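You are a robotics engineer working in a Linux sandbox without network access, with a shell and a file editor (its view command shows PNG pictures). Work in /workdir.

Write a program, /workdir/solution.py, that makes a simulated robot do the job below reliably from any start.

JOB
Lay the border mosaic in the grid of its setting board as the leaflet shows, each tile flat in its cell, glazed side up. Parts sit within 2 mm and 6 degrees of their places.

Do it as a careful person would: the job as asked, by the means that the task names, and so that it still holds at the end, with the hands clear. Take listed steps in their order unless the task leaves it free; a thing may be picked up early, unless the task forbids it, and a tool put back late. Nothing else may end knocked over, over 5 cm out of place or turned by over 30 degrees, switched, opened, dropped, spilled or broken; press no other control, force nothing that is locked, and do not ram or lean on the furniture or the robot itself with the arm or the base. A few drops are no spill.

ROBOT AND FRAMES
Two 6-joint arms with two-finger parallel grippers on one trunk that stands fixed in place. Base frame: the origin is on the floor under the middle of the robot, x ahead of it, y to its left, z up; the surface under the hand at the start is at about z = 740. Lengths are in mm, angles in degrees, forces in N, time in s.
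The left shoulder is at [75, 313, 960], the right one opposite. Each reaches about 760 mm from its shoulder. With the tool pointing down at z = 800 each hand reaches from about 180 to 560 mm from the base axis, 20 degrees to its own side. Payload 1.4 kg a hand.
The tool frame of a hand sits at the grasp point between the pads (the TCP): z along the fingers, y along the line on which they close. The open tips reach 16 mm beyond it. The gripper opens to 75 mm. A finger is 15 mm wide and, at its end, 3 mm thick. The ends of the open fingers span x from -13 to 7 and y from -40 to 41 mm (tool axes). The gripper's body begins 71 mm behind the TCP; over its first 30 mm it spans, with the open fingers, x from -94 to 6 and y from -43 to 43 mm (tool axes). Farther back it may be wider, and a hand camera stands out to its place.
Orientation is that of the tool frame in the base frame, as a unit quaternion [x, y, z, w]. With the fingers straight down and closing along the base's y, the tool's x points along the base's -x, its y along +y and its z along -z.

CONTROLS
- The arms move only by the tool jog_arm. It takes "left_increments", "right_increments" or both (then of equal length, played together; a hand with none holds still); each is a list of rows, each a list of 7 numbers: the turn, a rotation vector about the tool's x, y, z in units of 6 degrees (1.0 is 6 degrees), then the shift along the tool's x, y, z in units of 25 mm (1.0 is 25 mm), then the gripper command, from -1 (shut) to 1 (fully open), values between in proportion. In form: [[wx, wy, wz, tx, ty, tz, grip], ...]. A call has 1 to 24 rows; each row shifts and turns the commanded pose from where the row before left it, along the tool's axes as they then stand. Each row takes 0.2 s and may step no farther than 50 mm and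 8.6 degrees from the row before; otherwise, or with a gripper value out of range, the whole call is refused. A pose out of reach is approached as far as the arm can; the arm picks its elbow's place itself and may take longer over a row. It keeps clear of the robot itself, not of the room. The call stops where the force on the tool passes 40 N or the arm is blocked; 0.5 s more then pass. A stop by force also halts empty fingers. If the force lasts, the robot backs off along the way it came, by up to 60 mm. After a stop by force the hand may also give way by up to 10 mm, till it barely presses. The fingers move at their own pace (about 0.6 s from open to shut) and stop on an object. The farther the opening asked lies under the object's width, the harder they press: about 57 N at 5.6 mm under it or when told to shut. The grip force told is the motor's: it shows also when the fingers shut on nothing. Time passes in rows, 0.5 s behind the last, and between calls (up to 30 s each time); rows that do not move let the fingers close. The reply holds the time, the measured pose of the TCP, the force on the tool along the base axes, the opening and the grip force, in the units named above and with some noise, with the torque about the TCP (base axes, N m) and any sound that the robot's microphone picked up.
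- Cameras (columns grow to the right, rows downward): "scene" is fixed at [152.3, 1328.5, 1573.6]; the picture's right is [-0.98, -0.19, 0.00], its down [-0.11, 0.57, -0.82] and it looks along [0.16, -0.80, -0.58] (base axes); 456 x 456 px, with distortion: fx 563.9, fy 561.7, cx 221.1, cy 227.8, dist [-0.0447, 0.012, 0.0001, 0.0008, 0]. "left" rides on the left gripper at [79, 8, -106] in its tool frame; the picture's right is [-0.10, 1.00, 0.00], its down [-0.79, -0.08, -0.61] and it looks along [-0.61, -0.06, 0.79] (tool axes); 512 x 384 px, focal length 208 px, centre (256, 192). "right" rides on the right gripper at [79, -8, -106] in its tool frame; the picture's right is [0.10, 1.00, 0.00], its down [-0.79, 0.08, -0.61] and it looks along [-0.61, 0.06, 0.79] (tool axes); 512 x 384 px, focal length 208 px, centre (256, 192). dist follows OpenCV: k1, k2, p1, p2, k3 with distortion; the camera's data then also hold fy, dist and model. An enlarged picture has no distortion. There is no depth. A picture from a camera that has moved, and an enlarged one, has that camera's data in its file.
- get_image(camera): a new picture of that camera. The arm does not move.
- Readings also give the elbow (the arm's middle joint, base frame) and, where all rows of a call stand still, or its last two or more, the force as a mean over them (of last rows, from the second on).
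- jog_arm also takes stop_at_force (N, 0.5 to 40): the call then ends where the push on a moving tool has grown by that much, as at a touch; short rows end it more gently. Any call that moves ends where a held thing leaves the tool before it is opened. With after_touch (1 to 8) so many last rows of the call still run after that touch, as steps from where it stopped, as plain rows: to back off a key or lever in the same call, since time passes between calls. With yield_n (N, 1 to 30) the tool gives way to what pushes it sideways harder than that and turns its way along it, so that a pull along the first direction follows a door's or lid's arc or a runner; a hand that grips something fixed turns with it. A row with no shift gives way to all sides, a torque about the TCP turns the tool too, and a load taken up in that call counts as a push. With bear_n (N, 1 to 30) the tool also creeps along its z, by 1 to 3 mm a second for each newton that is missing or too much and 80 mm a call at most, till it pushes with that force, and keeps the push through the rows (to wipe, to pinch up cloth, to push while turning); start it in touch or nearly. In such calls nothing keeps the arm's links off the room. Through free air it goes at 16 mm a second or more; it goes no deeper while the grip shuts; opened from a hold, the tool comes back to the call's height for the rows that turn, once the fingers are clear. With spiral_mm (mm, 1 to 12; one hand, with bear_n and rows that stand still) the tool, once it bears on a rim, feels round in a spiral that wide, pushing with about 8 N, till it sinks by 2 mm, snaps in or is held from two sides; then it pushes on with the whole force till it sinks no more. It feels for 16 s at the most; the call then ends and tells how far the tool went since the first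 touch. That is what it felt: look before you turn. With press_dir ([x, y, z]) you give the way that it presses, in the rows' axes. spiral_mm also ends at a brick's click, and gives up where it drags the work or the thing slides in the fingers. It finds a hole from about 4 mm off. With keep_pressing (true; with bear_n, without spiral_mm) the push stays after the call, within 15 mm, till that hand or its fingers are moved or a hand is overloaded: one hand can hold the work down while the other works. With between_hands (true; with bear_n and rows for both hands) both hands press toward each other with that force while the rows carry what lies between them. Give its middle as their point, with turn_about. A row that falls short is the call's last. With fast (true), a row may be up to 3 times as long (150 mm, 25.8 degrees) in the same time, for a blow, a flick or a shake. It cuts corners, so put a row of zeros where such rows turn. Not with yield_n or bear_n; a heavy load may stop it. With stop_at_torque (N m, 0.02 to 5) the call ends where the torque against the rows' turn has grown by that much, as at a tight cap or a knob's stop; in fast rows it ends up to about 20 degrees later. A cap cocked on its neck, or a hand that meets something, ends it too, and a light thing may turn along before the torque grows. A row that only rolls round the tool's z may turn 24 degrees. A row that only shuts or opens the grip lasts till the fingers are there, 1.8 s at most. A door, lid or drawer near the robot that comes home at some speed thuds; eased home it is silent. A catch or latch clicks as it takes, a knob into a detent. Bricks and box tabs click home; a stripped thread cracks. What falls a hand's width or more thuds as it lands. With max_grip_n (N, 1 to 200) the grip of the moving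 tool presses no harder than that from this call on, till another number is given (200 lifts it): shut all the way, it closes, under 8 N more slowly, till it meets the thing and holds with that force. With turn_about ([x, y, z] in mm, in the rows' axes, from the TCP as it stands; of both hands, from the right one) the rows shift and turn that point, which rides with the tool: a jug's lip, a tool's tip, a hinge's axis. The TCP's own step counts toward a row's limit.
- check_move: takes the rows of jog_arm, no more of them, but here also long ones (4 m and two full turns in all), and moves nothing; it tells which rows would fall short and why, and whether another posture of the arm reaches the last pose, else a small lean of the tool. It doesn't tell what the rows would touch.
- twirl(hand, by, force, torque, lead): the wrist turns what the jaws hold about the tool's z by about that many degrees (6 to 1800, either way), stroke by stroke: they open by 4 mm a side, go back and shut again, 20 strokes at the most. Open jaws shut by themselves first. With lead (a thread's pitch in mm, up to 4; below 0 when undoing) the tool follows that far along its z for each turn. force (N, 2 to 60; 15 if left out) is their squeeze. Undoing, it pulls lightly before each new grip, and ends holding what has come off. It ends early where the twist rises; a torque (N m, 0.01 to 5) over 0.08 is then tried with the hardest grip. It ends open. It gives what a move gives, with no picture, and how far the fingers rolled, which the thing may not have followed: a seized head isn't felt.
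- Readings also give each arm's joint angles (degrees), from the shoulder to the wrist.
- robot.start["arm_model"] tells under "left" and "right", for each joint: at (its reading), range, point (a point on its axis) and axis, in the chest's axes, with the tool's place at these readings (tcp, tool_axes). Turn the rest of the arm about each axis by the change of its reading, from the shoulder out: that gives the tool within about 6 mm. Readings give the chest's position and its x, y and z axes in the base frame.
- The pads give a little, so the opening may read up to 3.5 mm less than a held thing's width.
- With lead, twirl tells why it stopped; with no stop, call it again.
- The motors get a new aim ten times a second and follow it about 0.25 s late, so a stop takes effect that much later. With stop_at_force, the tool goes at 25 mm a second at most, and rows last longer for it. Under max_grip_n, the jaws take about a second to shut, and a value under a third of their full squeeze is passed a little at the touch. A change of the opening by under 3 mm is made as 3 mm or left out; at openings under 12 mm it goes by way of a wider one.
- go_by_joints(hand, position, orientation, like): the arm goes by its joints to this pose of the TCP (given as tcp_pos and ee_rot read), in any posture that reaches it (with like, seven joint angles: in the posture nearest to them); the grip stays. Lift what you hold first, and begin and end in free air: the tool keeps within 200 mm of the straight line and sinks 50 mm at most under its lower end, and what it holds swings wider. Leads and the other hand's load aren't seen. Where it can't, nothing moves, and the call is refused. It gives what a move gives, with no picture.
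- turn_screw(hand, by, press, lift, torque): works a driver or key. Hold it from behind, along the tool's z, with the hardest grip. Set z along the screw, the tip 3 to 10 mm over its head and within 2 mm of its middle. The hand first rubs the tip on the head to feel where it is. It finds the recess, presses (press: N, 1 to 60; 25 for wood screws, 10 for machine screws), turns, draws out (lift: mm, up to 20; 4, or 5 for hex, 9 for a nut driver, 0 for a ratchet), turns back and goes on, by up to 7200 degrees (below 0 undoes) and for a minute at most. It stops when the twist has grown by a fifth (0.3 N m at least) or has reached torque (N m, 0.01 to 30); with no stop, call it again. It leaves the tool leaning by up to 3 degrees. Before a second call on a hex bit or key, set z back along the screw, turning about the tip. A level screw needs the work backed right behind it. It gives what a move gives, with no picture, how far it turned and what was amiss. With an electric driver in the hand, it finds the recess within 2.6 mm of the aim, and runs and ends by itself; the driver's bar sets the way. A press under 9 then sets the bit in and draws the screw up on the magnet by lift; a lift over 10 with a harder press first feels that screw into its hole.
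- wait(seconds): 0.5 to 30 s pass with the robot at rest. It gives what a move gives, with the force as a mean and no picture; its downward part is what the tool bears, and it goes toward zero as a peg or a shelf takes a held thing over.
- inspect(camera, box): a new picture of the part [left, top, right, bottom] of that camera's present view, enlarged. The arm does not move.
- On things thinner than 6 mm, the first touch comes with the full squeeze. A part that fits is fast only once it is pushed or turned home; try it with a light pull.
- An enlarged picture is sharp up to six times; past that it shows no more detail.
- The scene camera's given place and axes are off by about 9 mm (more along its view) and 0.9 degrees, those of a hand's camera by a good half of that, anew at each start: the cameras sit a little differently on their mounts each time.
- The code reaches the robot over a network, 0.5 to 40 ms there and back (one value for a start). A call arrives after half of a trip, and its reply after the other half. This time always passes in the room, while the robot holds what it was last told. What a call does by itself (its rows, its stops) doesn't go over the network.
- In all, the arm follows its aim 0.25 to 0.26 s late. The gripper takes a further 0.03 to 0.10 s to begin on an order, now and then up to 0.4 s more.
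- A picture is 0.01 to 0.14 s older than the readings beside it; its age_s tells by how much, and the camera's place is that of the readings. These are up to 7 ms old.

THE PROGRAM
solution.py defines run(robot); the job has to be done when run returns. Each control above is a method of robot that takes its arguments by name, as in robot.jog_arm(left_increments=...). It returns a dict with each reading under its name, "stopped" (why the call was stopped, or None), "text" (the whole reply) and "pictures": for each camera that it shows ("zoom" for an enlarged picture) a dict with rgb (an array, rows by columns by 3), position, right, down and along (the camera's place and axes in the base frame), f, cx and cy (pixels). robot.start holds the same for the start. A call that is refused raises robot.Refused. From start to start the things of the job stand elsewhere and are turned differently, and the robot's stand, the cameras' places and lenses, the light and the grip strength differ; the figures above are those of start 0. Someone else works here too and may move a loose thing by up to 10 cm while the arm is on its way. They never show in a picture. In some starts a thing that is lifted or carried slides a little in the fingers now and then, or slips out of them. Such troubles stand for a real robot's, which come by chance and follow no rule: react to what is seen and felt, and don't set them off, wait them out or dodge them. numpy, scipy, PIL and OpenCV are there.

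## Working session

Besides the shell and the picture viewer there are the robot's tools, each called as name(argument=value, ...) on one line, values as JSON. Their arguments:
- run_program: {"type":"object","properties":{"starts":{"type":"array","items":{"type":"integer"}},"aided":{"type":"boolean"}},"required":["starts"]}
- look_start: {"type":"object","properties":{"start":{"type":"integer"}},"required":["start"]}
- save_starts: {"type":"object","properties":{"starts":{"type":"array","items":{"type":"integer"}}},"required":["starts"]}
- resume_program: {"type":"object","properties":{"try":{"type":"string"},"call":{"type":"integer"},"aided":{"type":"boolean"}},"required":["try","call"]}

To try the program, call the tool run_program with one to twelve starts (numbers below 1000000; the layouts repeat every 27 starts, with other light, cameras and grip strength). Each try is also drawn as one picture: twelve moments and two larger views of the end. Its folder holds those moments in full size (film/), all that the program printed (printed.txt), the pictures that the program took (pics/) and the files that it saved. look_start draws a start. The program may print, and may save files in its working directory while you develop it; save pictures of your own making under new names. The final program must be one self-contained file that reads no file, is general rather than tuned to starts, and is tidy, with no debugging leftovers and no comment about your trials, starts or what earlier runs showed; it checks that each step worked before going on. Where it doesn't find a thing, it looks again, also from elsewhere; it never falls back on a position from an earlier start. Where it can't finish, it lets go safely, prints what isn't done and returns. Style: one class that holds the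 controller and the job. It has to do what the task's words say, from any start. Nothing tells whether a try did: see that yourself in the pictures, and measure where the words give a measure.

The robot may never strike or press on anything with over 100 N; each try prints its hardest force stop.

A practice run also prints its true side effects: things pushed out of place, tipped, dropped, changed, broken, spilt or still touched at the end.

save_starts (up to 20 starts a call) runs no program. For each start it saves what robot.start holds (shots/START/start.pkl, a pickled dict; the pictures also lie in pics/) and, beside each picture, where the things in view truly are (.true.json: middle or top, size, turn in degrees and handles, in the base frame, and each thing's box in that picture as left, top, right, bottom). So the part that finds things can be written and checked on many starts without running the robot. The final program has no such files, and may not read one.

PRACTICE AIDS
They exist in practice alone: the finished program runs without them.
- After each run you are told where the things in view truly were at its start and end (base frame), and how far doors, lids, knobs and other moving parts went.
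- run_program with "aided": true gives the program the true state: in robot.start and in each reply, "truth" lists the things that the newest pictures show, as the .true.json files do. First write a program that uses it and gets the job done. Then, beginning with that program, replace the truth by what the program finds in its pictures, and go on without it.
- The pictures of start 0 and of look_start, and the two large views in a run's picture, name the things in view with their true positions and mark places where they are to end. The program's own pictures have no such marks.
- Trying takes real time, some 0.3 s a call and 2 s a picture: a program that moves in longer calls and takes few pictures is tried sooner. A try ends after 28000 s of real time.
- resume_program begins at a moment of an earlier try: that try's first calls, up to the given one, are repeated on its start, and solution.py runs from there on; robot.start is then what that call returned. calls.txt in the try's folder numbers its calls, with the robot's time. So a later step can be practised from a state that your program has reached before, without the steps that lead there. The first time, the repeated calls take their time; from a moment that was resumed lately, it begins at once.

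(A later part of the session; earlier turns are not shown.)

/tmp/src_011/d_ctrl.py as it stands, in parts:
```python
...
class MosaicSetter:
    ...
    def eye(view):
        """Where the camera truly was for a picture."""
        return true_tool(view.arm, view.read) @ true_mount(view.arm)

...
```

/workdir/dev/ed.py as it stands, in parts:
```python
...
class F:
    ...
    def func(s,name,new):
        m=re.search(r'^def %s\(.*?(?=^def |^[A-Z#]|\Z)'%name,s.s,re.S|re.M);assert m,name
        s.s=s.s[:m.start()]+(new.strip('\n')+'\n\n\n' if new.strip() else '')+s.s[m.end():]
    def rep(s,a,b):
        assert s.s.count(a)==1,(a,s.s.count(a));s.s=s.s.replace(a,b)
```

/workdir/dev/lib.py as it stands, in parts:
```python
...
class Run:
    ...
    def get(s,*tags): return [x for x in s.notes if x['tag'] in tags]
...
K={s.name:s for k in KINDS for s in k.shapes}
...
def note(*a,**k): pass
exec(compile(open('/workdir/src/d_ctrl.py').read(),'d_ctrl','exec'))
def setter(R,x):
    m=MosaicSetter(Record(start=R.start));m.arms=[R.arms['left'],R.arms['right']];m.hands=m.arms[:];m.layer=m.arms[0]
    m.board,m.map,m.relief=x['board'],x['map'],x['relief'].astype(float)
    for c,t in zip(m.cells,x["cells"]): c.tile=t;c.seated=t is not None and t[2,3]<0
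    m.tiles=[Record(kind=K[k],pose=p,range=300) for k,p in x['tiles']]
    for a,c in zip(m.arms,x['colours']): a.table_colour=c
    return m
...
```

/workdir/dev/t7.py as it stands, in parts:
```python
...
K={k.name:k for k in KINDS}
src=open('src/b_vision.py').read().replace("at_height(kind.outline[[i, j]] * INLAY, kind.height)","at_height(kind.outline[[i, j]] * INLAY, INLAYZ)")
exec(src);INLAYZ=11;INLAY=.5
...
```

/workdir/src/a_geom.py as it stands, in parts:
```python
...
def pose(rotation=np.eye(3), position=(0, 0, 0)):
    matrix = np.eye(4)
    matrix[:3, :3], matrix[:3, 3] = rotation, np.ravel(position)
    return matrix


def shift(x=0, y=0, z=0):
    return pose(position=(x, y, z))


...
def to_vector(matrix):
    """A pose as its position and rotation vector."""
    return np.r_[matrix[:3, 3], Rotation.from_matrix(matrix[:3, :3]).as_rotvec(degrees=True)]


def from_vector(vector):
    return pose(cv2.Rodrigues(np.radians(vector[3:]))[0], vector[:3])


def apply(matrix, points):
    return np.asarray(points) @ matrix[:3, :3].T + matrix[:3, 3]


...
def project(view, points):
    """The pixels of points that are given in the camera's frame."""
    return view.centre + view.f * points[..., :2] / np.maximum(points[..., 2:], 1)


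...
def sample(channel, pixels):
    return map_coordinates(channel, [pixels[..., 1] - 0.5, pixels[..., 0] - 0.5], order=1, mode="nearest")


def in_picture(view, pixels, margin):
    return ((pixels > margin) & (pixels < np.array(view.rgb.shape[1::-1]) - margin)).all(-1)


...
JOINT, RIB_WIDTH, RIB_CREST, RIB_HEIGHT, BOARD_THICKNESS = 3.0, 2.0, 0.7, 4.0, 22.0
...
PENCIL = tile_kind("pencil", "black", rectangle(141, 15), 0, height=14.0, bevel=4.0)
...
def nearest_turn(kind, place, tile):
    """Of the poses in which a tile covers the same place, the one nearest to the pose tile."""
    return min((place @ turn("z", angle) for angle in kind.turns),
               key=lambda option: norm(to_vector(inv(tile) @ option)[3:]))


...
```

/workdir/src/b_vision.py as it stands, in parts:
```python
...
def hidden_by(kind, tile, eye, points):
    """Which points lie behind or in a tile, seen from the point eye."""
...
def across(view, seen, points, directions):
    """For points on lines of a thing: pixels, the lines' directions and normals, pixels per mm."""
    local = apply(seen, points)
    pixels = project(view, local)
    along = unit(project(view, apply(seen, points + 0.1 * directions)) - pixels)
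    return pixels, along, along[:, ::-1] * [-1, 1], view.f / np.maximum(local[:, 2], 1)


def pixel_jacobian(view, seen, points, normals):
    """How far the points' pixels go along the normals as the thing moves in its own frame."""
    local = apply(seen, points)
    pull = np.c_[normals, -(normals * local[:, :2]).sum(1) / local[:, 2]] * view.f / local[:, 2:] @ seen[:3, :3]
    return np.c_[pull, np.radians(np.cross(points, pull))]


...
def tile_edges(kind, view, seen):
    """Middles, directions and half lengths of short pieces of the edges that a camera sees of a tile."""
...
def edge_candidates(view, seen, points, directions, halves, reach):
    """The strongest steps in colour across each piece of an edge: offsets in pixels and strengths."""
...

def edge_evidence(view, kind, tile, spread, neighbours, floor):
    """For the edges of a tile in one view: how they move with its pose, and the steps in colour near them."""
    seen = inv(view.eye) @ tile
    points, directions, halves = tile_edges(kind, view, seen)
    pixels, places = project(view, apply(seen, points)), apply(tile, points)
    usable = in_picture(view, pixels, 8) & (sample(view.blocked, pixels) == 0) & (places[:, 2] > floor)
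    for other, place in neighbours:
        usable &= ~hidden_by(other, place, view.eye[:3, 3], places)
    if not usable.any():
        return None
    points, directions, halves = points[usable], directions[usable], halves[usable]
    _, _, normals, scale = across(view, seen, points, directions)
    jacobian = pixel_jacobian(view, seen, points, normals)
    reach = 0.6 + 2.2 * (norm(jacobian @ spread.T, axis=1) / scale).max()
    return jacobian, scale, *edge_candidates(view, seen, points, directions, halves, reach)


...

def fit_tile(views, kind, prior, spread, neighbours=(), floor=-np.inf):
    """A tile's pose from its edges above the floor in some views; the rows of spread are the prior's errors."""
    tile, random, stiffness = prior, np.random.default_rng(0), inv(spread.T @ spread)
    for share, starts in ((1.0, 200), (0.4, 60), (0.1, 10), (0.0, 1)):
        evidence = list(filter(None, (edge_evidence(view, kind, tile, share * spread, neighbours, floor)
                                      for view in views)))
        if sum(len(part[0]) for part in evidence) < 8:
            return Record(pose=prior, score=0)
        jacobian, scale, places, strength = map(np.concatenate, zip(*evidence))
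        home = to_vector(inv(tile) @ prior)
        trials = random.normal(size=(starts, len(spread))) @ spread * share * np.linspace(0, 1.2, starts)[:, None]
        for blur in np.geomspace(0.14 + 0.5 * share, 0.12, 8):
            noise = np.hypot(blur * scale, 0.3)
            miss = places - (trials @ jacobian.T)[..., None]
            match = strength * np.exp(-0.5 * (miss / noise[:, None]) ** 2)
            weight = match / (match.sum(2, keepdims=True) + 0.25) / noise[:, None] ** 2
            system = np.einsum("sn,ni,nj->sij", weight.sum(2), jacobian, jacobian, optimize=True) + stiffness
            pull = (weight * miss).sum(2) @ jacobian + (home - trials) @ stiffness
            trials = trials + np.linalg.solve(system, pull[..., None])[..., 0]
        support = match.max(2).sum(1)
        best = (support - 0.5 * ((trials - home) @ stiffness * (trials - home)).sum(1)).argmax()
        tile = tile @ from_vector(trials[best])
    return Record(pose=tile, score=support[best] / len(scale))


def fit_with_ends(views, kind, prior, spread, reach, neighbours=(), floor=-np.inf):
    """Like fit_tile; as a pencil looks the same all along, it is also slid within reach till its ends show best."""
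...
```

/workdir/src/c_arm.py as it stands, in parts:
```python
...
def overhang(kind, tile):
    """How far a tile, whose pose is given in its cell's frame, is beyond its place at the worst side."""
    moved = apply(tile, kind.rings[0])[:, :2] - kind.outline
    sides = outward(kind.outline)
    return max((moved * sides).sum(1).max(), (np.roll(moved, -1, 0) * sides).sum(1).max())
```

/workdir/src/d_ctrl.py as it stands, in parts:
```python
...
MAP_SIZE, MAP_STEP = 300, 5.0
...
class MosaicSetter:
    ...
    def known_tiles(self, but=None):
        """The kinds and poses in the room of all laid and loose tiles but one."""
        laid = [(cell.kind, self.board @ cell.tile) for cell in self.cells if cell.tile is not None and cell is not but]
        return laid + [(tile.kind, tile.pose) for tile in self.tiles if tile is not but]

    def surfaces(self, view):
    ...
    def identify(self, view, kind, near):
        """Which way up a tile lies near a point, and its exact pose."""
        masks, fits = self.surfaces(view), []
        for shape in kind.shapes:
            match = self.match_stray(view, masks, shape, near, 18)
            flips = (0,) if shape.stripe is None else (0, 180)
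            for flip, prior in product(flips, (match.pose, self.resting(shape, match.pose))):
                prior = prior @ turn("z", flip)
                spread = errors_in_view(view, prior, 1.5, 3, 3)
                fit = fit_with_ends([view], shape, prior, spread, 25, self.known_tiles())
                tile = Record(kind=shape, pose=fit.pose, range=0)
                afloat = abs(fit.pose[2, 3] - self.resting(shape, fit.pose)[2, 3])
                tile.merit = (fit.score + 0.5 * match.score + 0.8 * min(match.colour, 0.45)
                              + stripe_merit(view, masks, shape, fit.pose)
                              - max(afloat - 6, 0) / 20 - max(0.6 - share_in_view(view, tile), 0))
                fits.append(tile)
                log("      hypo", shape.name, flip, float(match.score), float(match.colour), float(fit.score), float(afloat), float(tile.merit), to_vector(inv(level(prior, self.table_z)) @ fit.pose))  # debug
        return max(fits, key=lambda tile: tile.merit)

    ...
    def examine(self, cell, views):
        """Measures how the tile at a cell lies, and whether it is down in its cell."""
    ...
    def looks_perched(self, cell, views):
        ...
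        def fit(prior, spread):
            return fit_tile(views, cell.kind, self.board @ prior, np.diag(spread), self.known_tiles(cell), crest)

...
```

View /workdir/pics/z.png

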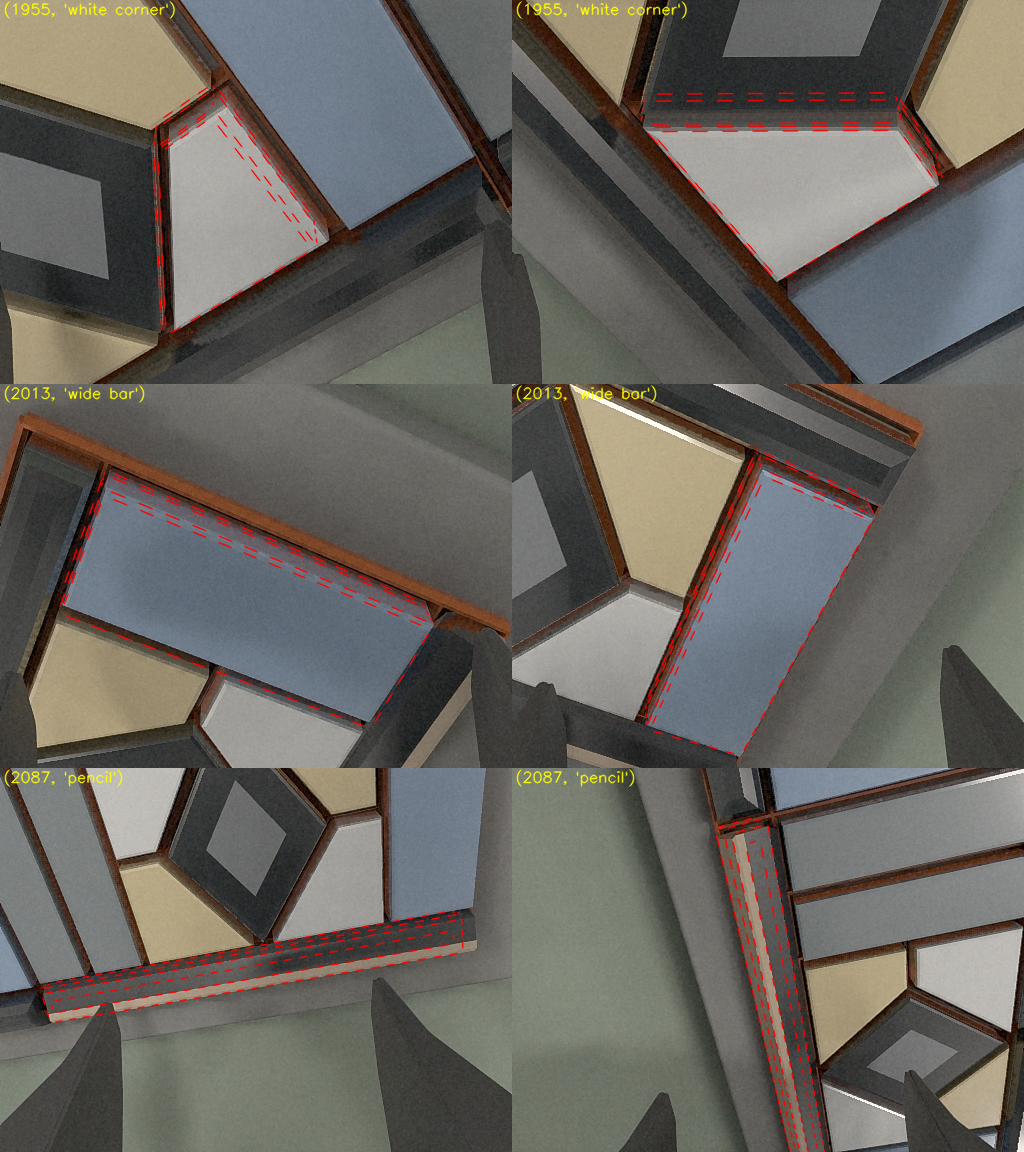

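```bash
cd /workdir && cp -r src /tmp/src_v6 && cat > /tmp/e3.py <<'EOF'
exec(open('dev/ed.py').read())
with F('src/b_vision.py') as f:
    f.func('edge_evidence','''
def visible_edges(view, kind, tile, neighbours, floor):
    """The pieces of a tile's edges above the floor that a view shows, in the tile's frame."""
    seen = inv(view.eye) @ tile
    points, directions, halves = tile_edges(kind, view, seen)
    pixels, places = project(view, apply(seen, points)), apply(tile, points)
    usable = in_picture(view, pixels, 8) & (sample(view.blocked, pixels) == 0) & (places[:, 2] > floor)
    for other, place in neighbours:
        usable &= ~hidden_by(other, place, view.eye[:3, 3], places)
    return points[usable], directions[usable], halves[usable]


def edge_evidence(view, frame, edges, spread):
    """For edges that are given in a frame: how they move with it in a view, and the steps in colour near them."""
    if not len(edges[0]):
        return None
    seen = inv(view.eye) @ frame
    _, _, normals, scale = across(view, seen, *edges[:2])
    jacobian = pixel_jacobian(view, seen, edges[0], normals)
    reach = 0.6 + 2.2 * (norm(jacobian @ spread.T, axis=1) / scale).max()
    return jacobian, scale, *edge_candidates(view, seen, *edges, reach)
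''')
    f.rep('''def fit_tile(views, kind, prior, spread, neighbours=(), floor=-np.inf):
    """A tile's pose from its edges above the floor in some views; the rows of spread are the prior's errors."""
''','''def fit_edges(views, edges_of, prior, spread):
    """A thing's pose from the edges that it shows in some views; the rows of spread are the prior's errors."""
''')
    f.rep('''        evidence = list(filter(None, (edge_evidence(view, kind, tile, share * spread, neighbours, floor)
                                      for view in views)))''','''        evidence = [edge_evidence(view, tile, edges_of(view, tile), share * spread) for view in views]
        evidence = list(filter(None, evidence))''')
    f.func('fit_with_ends','''
def fit_tile(views, kind, prior, spread, reach, neighbours=(), floor=-np.inf):
    """A tile's pose; as a pencil looks the same all along, it is also slid within reach till its ends show best."""
    def edges_of(view, tile):
        return visible_edges(view, kind, tile, neighbours, floor)

    def support(slide):
        total, tile = -abs(slide) / reach - 1.5 * (abs(slide) > 1), fit.pose @ shift(slide)
        evidence = (edge_evidence(view, tile, edges_of(view, tile), np.zeros((1, 6))) for view in views)
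        for jacobian, scale, places, strength in filter(None, evidence):
            match = (strength * np.exp(-0.5 * (places / (0.5 * scale[:, None])) ** 2)).max(1)
            total += (match - 0.3) @ (abs(jacobian[:, 0]) > 0.2 * scale)
        return total

    fit = fit_edges(views, edges_of, prior, spread)
    slide = max(range(-reach, reach + 1), key=support) if kind.upright is PENCIL else 0
    if abs(slide) > 1:
        fit = fit_edges(views, edges_of, fit.pose @ shift(slide), spread)
    fit.slid = abs(slide) > 1
    return fit


def fit_mosaic(view, frame, tiles, others, floor):
    """Where a frame among some laid tiles is by the edges of them all; others may hide them."""
    parts = []
    for kind, place in tiles:
        hiding = [other for other in tiles + others if other[1] is not place]
        points, directions, halves = visible_edges(view, kind, place, hiding, floor)
        offset = inv(frame) @ place
        parts.append((apply(offset, points), directions @ offset[:3, :3].T, halves))
    edges = list(map(np.concatenate, zip(*parts)))
    fit = fit_edges([view], lambda *_: edges, frame, np.diag([0.8, 0.8, 0.8, 0.3, 0.3, 0.3]))
    fit.count = len(edges[0])
    return fit
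''')
with F('src/d_ctrl.py') as f:
    f.s=f.s.replace('fit_with_ends(','fit_tile(')
    f.rep("np.diag(spread), self.known_tiles(cell), crest)","np.diag(spread), 0, self.known_tiles(cell), crest)")
EOF
python3 /tmp/e3.py; cat > dev/t45.py <<'EOF'
exec(open('/workdir/dev/lib.py').read())
def log(*a):
    global OUT
    if a[0] in('LAID','AGAIN'): OUT=a
def cases(name):
    R=Run(name);regs=[]
    for x in R.get('register','examine'):
        if x['tag']=='register':
            if x['ribs'] is not None: regs.append(x)
            continue
        def build(x=x,regs=regs[-len(x['views']):]):
            m=setter(R,dict(board=x['board'],map=shift(),relief=np.zeros((MAP_SIZE,MAP_SIZE)),cells=[None]*20,tiles=[],colours=[x['colour']]*2))
            for k,t in x['laid']:
                c=min([c for c in m.cells if c.kind is K[k]],key=lambda c:norm(c.pose[:3,3]-t[:3,3]));c.tile=t;c.seated=abs(t[2,3]+.8)<1e-6
            cell=min(m.cells,key=lambda c:norm(c.pose-x['cell']));cell.tile=x['prior'];cell.handled=abs(x['prior'][2,3]+.8)>1e-6;cell.board=m.board
            views=[R.view(d) for d in x['views']]
            for v,g in zip(views,regs):
                v.masks=m.surfaces(v);v.around=R.view(g);v.around.eye=m.board@inv(g['ribs'])
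            return m,cell,views
        yield x,build
def short(kind,off): z=apply(off,kind.foot)[:,2];return 'z %5.1f..%5.1f over %4.1f'%(z.min(),z.max(),overhang(kind,off))
if __name__=='__main__':
  for x,build in cases(sys.argv[1]):
    if not int(sys.argv[2])<=x['n']<=int(sys.argv[3]): continue
    m,cell,views=build();tgt=nearest_turn(cell.kind,cell.pose,x['fit']);info=[]
    tiles=[(c.kind,m.board@c.tile) for c in m.cells if c.seated and c.kind is not PENCIL];others=[(c.kind,m.board@c.tile) for c in m.cells if c.tile is not None and not(c.seated and c.kind is not PENCIL)]
    frame=m.board@cell.pose@shift(z=10)
    for v in views:
        f=fit_mosaic(v.around,frame,tiles,others,m.board[2,3]+RIB_HEIGHT);D=frame@inv(f.pose);v.eye=D@v.eye
        info.append('%s %.2f %d'%(to_vector(inv(frame)@f.pose)[:3].round(1),f.score,f.count))
    h=cell.handled
    try: m.examine(cell,views)
    except Trouble as e: pass
    print(x['n'],'H' if h else 'A',cell.kind.name[:6],'| old',short(cell.kind,inv(tgt)@x['fit']),'| new',short(cell.kind,from_vector(OUT[2])),'%.2f'%OUT[4],*info,flush=True)
EOF
export OMP_NUM_THREADS=1; (python3 dev/t45.py 025_start12 1000 2500 > /tmp/a.txt 2>&1 & python3 dev/t45.py 025_start11 1000 2500 > /tmp/b.txt 2>&1; wait); cat /tmp/a.txt /tmp/b.txt | cut -c1-170
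```

```text
1024 H narrow | old z   0.0..  4.6 over  3.3 | new z  -1.0..  2.6 over  2.8 0.43 [ 0.5 -0.  -0. ] 0.39 215 [ 0.2  0.2 -0.2] 0.41 376
1039 H narrow | old z  -1.2.. -0.9 over  0.6 | new z  -0.8.. -0.5 over  0.8 0.53 [ 0.3  0.2 -0.1] 0.41 376 [ 0.6 -0.  -0.1] 0.39 214
1124 H narrow | old z  -0.6..  3.5 over  3.3 | new z  -1.7..  2.8 over  3.6 0.45 [-1.2  0.  -0.9] 0.43 289 [-0.1 -0.   0.1] 0.39 426
1140 H narrow | old z  -0.9.. -0.4 over  0.3 | new z  -1.2.. -1.1 over  0.3 0.53 [-0.1 -0.   0.2] 0.42 434 [-0.8 -0.  -0.5] 0.48 288
1244 H narrow | old z  -2.1.. -0.5 over  1.5 | new z  -2.6.. -0.9 over  1.9 0.51 [-0.6 -0.1  0.3] 0.43 227 [-1.   0.5 -1.4] 0.50 173
1399 H narrow | old z  -3.4..  3.5 over  2.4 | new z  -0.6..  4.0 over  2.7 0.43 [ 0.1 -0.3 -0.4] 0.40 274 [-0.  -0.6 -0.8] 0.40 242
1416 H narrow | old z   0.4..  1.6 over  1.6 | new z  -0.5..  0.7 over  1.1 0.54 [-0.2  0.  -0.4] 0.35 248 [ 0.1 -0.2 -0.3] 0.37 270
1432 H narrow | old z   0.3..  1.3 over  1.4 | new z  -1.1..  2.2 over  1.5 0.52 [ 0.2 -0.2 -0.1] 0.37 287 [-0.  -0.8 -0.9] 0.37 242
1442 A narrow | old z  -2.0..  3.2 over  3.9 | new z  -0.7..  4.1 over  3.5 0.54 [-0.9 -0.3 -0. ] 0.39 306 [-0.6 -0.1 -0.7] 0.39 291
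1462 H narrow | old z   1.3..  5.0 over  1.9 | new z  -0.4.. -0.3 over  0.8 0.57 [-0.1 -0.3 -1.9] 0.42 277 [-0.1 -0.6  1.1] 0.40 228
1477 H narrow | old z  -1.4.. -0.2 over  0.7 | new z   0.5..  1.9 over  0.5 0.55 [ 0.1  0.2 -1.7] 0.40 231 [-0.1 -0.3 -1.8] 0.40 285
1554 H pencil | old z  -1.5.. -0.7 over  0.8 | new z  -2.4.. -2.1 over  1.3 0.53 [-0.4 -0.5  0.5] 0.43 254 [0.2 0.1 0.2] 0.50 123
1562 A wide b | old z   0.7..  1.3 over  0.9 | new z  -0.8.. -0.7 over  0.5 0.57 [-0.2  0.2 -0.3] 0.41 377 [-0.5  0.  -0.7] 0.44 273
1641 H pencil | old z  -0.4.. -0.0 over  2.7 | new z  -2.1.. -1.6 over  2.9 0.56 [-0.3 -0.5 -0.1] 0.37 300 [0.2 0.3 0.1] 0.38 424
1655 H pencil | old z  -0.4..  0.0 over  2.0 | new z  -2.3.. -1.8 over  2.7 0.53 [0.2 0.1 0.8] 0.37 406 [-0.4 -0.5 -0.2] 0.36 300
1785 H pencil | old z  -1.5.. -0.8 over  0.9 | new z  -2.9.. -2.6 over  1.4 0.47 [-1.5 -0.7  0.4] 0.35 315 [-1.1  0.6 -0.7] 0.40 151
1793 A wide b | old z  -0.6..  0.6 over  0.3 | new z  -1.1.. -0.5 over  0.5 0.55 [-0.  -0.5  0.3] 0.39 405 [-0.6  0.  -0.7] 0.43 282
1801 A narrow | old z  -0.6.. -0.1 over  0.5 | new z  -1.2.. -0.7 over  0.1 0.58 [-0.9 -0.1 -0.5] 0.41 287 [-0.2 -0.6  0.9] 0.36 442
1809 A narrow | old z   1.1..  2.0 over  1.3 | new z  -1.1..  0.0 over  0.9 0.53 [-0.4  0.6 -1.4] 0.46 101 [-1.2  0.6 -1.8] 0.44 77
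1822 H narrow | old z  -0.8..  1.3 over  0.4 | new z  -1.6..  0.9 over  0.3 0.63 [-1.1  0.4 -0.9] 0.46 75 [-0.9  0.4 -1.1] 0.43 120
1897 H pencil | old z  -0.3..  0.1 over  0.8 | new z  -1.8.. -0.3 over  0.9 0.63 [-0.3 -0.1  0.5] 0.44 206 [-0.2  0.1  0.7] 0.44 297
1905 A narrow | old z  -0.3..  1.5 over  1.0 | new z  -1.2..  0.2 over  1.4 0.54 [-0.2 -0.2 -0.8] 0.37 303 [-0.9 -0.1  0.9] 0.36 297
1913 A lozeng | old z  -0.5.. -0.3 over  0.7 | new z  -1.1.. -1.0 over  0.7 0.55 [ 0.5  0.2 -0. ] 0.54 178 [ 0.2 -0.   0.7] 0.48 338
1922 A lozeng | old z  -0.7.. -0.5 over  0.1 | new z  -1.7.. -1.3 over  0.5 0.54 [-0.4 -0.3  0.2] 0.35 321 [ 0.2 -0.2  0.3] 0.40 285
1931 A white  | old z  -1.5.. -1.0 over  0.2 | new z  -1.4.. -1.1 over  0.2 0.61 [ 0.4  0.4 -0.1] 0.45 247 [ 0.1  0.3 -0.3] 0.41 287
1939 A white  | old z  -0.3..  0.1 over  0.4 | new z  -1.6.. -0.5 over  0.4 0.60 [-0.  -0.2  0.2] 0.47 338 [-0.2 -0.4  1.4] 0.39 259
1947 A white  | old z  -0.6..  0.5 over  1.3 | new z  -1.4.. -1.2 over  0.6 0.63 [-0.1  0.3  0.1] 0.34 180 [ 0.5 -0.1  0.1] 0.37 230
1955 A white  | old z   1.6..  1.9 over  2.6 | new z  -2.0.. -1.7 over  0.8 0.60 [ 0.1 -0.3 -0. ] 0.39 424 [-0.4 -0.1  0.9] 0.38 332
1970 H white  | old z  -1.9.. -1.4 over  0.8 | new z  -0.7..  0.1 over  1.5 0.59 [ 0.4 -0.2 -0.5] 0.38 335 [ 0.1 -0.3  0.1] 0.38 432
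1978 A yellow | old z  -1.4.. -0.9 over  0.1 | new z  -1.4.. -1.1 over  0.2 0.59 [0.  0.3 0.1] 0.47 405 [-0.1  0.  -0.1] 0.43 353
1986 A yellow | old z  -0.7.. -0.5 over  1.6 | new z  -1.4.. -0.8 over  0.4 0.60 [-0.1 -0.3  0.6] 0.53 318 [-0.7  0.  -1.5] 0.61 104
1996 A yellow | old z  -1.3.. -0.1 over  0.5 | new z  -1.6..  0.1 over  0.5 0.54 [-0.2  0.1  0.4] 0.39 239 [-0.2  0.1  0.1] 0.41 295
2005 A yellow | old z  -0.6..  0.7 over  0.4 | new z  -0.7.. -0.2 over  0.8 0.60 [ 0.1 -0.4 -0.2] 0.42 260 [-0.1 -0.5 -0.4] 0.46 297
2013 A wide b | old z  -0.7..  2.4 over  1.4 | new z  -1.4.. -1.2 over  0.3 0.55 [ 1.   0.1 -0.7] 0.57 64 [0.1 0.2 0.2] 0.45 259
2029 H wide b | old z  -2.1..  0.2 over  0.6 | new z  -1.4..  0.6 over  1.0 0.60 [0.1 0.4 0. ] 0.45 257 [-0.4  0.5  0. ] 0.54 48
2037 A wide b | old z  -1.1.. -1.1 over  0.7 | new z  -1.4.. -1.1 over  0.4 0.57 [ 0.1  0.4 -0.5] 0.42 289 [-0.2 -0.3  0.5] 0.43 378
2045 A narrow | old z  -1.6.. -0.2 over  0.3 | new z  -1.2.. -0.6 over  0.2 0.59 [-0.1  0.   0.2] 0.45 394 [ 0.6  0.4 -0.8] 0.43 299
2053 A narrow | old z  -1.6.. -0.1 over  0.2 | new z  -2.0.. -0.4 over  0.2 0.60 [ 0.1 -0.5  0.1] 0.36 300 [-0.  -0.1  0.2] 0.40 368
2062 A narrow | old z  -1.5..  0.3 over  1.3 | new z  -1.4..  0.0 over  1.1 0.62 [ 0.1 -0.   0.4] 0.39 196 [-0.5 -0.2  0.9] 0.40 299
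2071 A narrow | old z  -0.9..  2.0 over  0.7 | new z  -2.4.. -0.1 over  1.2 0.61 [-0.2 -0.6 -0.4] 0.40 295 [-0.1 -0.   0. ] 0.42 224
2079 A pencil | old z  -1.0.. -0.9 over  0.7 | new z  -1.7.. -1.3 over  2.7 0.59 [-0.  -0.   0.2] 0.40 275 [0.2 0.1 0.2] 0.43 124
2087 A pencil | old z  -3.7..  0.9 over  3.4 | new z  -4.1..  1.6 over  2.9 0.48 [ 0.4  0.4 -0.2] 0.38 434 [0.8 0.3 0.7] 0.44 324
2103 H pencil | old z  -3.9..  1.2 over  3.3 | new z  -3.7..  0.8 over  3.1 0.51 [ 0.7  0.1 -0.6] 0.41 322 [-0.1  0.2 -0.3] 0.36 414
2120 H pencil | old z  -4.3..  1.2 over  3.5 | new z  -3.8..  0.3 over  3.1 0.51 [-0.1  0.1 -0. ] 0.35 402 [ 0.7  0.1 -0.7] 0.40 315
2128 A wide b | old z  -0.5..  0.2 over  0.6 | new z  -1.4.. -1.0 over  0.6 0.54 [-0.5  0.1 -0.2] 0.39 287 [-0.2 -0.5  0.6] 0.41 360
2138 A pencil | old z  -1.6.. -0.9 over  0.7 | new z  -1.6.. -0.8 over  0.2 0.61 [ 0.3 -0.5  1.4] 0.35 135 [-0.3  0.3 -0.5] 0.48 205
2147 A pencil | old z  -1.7.. -0.4 over  2.1 | new z  -1.8.. -0.8 over  2.7 0.68 [-0.5 -0.2 -0.4] 0.49 241 [-0.3  0.1 -0.7] 0.41 306
2173 H narrow | old z  -1.7.. -0.5 over  1.2 | new z  -1.6.. -0.2 over  1.1 0.59 [ 0.1  0.4 -0.3] 0.54 57 [-0.2  0.1  0.4] 0.43 234
2401 H pencil | old z  -1.1.. -0.0 over  2.4 | new z  -2.7.. -1.8 over  1.7 0.51 [-0.1 -0.7 -0.8] 0.33 298 [0.1 0.1 0.2] 0.36 409
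2415 H pencil | old z  -0.8.. -0.1 over  2.4 | new z  -2.6.. -2.2 over  3.6 0.48 [0.  0.1 0.2] 0.36 407 [-0.1 -0.8 -1.2] 0.34 301
2430 H pencil | old z  -0.5..  0.1 over  3.1 | new z  -2.7.. -2.3 over  3.8 0.49 [-0.2 -0.9 -0.9] 0.34 302 [-0.   0.2  0.2] 0.36 404
2446 H pencil | old z  -0.9.. -0.0 over  0.2 | new z   3.3..  4.5 over  3.6 0.50 [-0.2  0.4  0. ] 0.36 406 [-0.1 -1.  -0.8] 0.35 291
2454 A narrow | old z  -1.7.. -1.3 over  0.3 | new z  -1.7.. -1.1 over  0.0 0.54 [-0.5 -0.2 -0.4] 0.37 288 [-0.3 -0.5  0.4] 0.37 431
1002 H yellow | old z  -0.8..  0.2 over  0.7 | new z  -0.9.. -0.4 over  0.6 0.54 [-0.4 -0.1  0.7] 0.47 127 [-0.1  0.3 -0.4] 0.62 135
1072 H yellow | old z  -0.9.. -0.6 over  0.4 | new z  -0.9.. -0.6 over  0.1 0.54 [ 0.4 -0.5 -0.2] 0.55 170 [-0.1 -0.3 -0.1] 0.45 133
1105 H wide b | old z  -2.0.. -0.2 over  1.0 | new z  -1.6.. -1.2 over  0.6 0.49 [ 0.6 -0.1 -0.2] 0.53 54 [0.  0.2 0.1] 0.55 194
1206 H wide b | old z  -0.4..  3.3 over  2.9 | new z  -1.1..  4.0 over  3.1 0.51 [0.  0.1 0.2] 0.47 277 [-0.7 -0.1 -1.2] 0.45 182
1224 H wide b | old z  -0.6..  0.9 over  0.8 | new z  -1.4.. -0.7 over  0.4 0.55 [-0.6  0.  -0.6] 0.43 187 [0.  0.1 0.3] 0.47 273
1265 H narrow | old z  -1.6..  0.2 over  0.4 | new z  -1.4.. -0.9 over  0.7 0.56 [-0.1 -0.2  0.6] 0.51 154 [-0.3 -0.3  0.1] 0.48 176
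1318 H narrow | old z   1.4..  2.8 over  1.8 | new z   0.9..  2.2 over  1.8 0.44 [-0.2  0.   0.1] 0.51 211 [0.  0.1 0.3] 0.48 361
1331 H narrow | old z  -2.1.. -1.7 over  0.9 | new z  -1.4.. -0.3 over  0.8 0.50 [-0.2  0.1  0.1] 0.48 354 [-0.1  0.  -0.2] 0.45 188
1638 H narrow | old z   0.3..  1.5 over  0.3 | new z  -0.6..  0.2 over  0.4 0.56 [-0.2  0.   0.6] 0.46 271 [-0.   0.   0.3] 0.47 408
1651 H narrow | old z  -2.1.. -0.4 over  0.9 | new z  -2.2.. -0.3 over  0.3 0.53 [-0.2  0.   0.4] 0.47 409 [-0.2 -0.   0.1] 0.44 290
1793 H narrow | old z  -1.0.. -0.5 over  0.4 | new z  -1.2.. -0.8 over  0.4 0.56 [-0.1 -0.   0.3] 0.44 270 [-0.1  0.1  0.1] 0.54 212
1833 H pencil | old z  -1.6.. -0.7 over  0.3 | new z  -1.7.. -1.1 over  0.4 0.56 [0.1 0.1 0.4] 0.44 250 [0.  0.  0.4] 0.50 141
1842 A narrow | old z  -2.0..  0.0 over  0.4 | new z  -1.3.. -1.0 over  0.4 0.52 [ 0.  -0.1  0.5] 0.44 424 [-0.2 -0.1  0.1] 0.43 291
1884 H pencil | old z  -0.6.. -0.5 over  0.5 | new z  -1.3.. -1.1 over  0.2 0.49 [ 0.1 -0.4 -0.4] 0.46 241 [-0.2  0.2 -0.3] 0.39 380
1929 H pencil | old z  -1.1.. -1.1 over  0.8 | new z  -1.4.. -1.2 over  0.9 0.50 [0.1 0.2 0.1] 0.40 281 [-0.2  0.2  0.3] 0.44 115
1995 H pencil | old z  -0.6.. -0.3 over  0.4 | new z  -0.9.. -0.6 over  0.7 0.54 [-0.4 -0.1 -0.8] 0.42 263 [ 0.1  0.2 -0.1] 0.36 373
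2005 A lozeng | old z  -1.2.. -0.4 over  0.5 | new z  -1.4.. -0.6 over  0.4 0.60 [-0.1 -0.1  0.3] 0.42 361 [-0.1 -0.   0.2] 0.48 246
2013 A lozeng | old z  -0.9.. -0.4 over  0.4 | new z  -1.1.. -0.7 over  0.4 0.49 [-0.2  0.2  0. ] 0.50 272 [ 0.   0.3 -0.1] 0.46 295
2021 A white  | old z  -0.9..  0.6 over  0.9 | new z  -1.8.. -0.1 over  0.6 0.64 [-0.1 -0.2  1.1] 0.46 253 [-0.  -0.1  0.7] 0.45 264
2029 A white  | old z  -1.0.. -0.6 over  0.2 | new z  -1.3.. -0.8 over  0.5 0.60 [ 0.4 -0.4 -0.6] 0.40 334 [-0.3 -0.2 -0.5] 0.54 212
2037 A white  | old z  -1.6.. -0.0 over  0.5 | new z  -1.5.. -1.0 over  0.6 0.62 [ 0.3  0.3 -0.4] 0.44 272 [-0.  -0.1  0.8] 0.56 147
2045 A white  | old z  -1.2.. -1.0 over  0.8 | new z  -1.3.. -0.8 over  0.7 0.57 [-0.2 -0.1  0.4] 0.37 374 [-0.  -0.1 -0.1] 0.44 352
2053 A yellow | old z  -1.4.. -1.1 over  0.6 | new z  -1.5.. -1.2 over  0.7 0.58 [ 0.   0.2 -0.5] 0.42 326 [-0.3  0.1 -0. ] 0.36 357
2062 A yellow | old z  -1.3..  0.3 over  0.1 | new z  -2.1..  0.3 over  0.5 0.58 [0.1 0.3 0.7] 0.43 294 [-0.3 -0.2 -0.3] 0.51 140
2070 A yellow | old z  -1.2.. -0.4 over  0.3 | new z  -1.5.. -1.2 over  0.3 0.58 [-0.2  0.2  0.5] 0.38 296 [-0.1 -0.1  0.2] 0.46 236
2078 A yellow | old z  -0.8..  0.0 over  0.2 | new z  -1.1.. -0.7 over  0.1 0.64 [ 0.2 -0.2  0.2] 0.42 284 [ 0.1 -0.2  0.4] 0.42 262
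2086 A wide b | old z  -2.2.. -0.4 over  0.5 | new z  -1.8.. -0.8 over  0.5 0.66 [ 1.   0.6 -1.2] 0.59 81 [-0.3  0.8 -1.2] 0.48 267
2094 A wide b | old z  -1.1.. -0.5 over  0.0 | new z  -0.9.. -0.1 over  0.4 0.61 [-0.2  0.5 -0.4] 0.44 370 [-0.1  0.3 -0.3] 0.45 299
2102 A narrow | old z  -1.6.. -0.3 over  0.3 | new z  -1.4.. -0.4 over  0.2 0.58 [-0.3  0.2  0.3] 0.41 336 [-0.3  0.2 -0.2] 0.40 363
2110 A narrow | old z  -1.3.. -0.1 over  0.8 | new z  -1.5.. -0.6 over  0.9 0.60 [-0.1  0.2  0.1] 0.45 374 [-0.1  0.2  0.4] 0.44 319
2118 A narrow | old z  -1.8.. -0.7 over  0.6 | new z  -1.3.. -0.3 over  0.4 0.55 [-0.3  0.2  0.2] 0.45 301 [0.3 0.3 0.4] 0.54 147
2127 A narrow | old z  -1.8.. -1.4 over  1.2 | new z  -1.8.. -1.5 over  1.3 0.54 [-0.1  0.2 -0.5] 0.46 111 [-0.2 -0.3  0.9] 0.51 252
2135 A pencil | old z   0.8..  6.7 over  2.8 | new z  -3.1..  0.3 over  0.5 0.53 [ 0.  -0.5  0.7] 0.60 154 [-0.2  0.6 -0.8] 0.46 218
2151 H pencil | old z  -1.9..  0.2 over  1.3 | new z  -0.5..  1.9 over  0.5 0.68 [-0.2  0.5 -0.4] 0.45 231 [ 0.1  0.5 -0.4] 0.60 163
2159 A narrow | old z  -1.3.. -0.2 over  0.7 | new z  -1.3.. -0.5 over  0.7 0.58 [-0.1  0.2  0.3] 0.44 312 [-0.   0.2  0.1] 0.45 367
2167 A pencil | old z  -0.2..  0.3 over  0.5 | new z  -0.3..  1.7 over  0.9 0.55 [-0.3  0.1 -0.3] 0.41 363 [ 0.1  0.1 -0.4] 0.47 378
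2175 A pencil | old z  -2.6..  1.1 over  1.5 | new z  -3.3.. -0.3 over  0.8 0.51 [ 0.2  0.2 -0. ] 0.49 165 [-0.1  0.4 -0.2] 0.39 158
2183 A pencil | old z  -0.5..  0.9 over  0.8 | new z  -0.1..  2.1 over  1.3 0.57 [-0.4  0.1 -0.2] 0.44 344 [-0.   0.1 -0.1] 0.40 398
```

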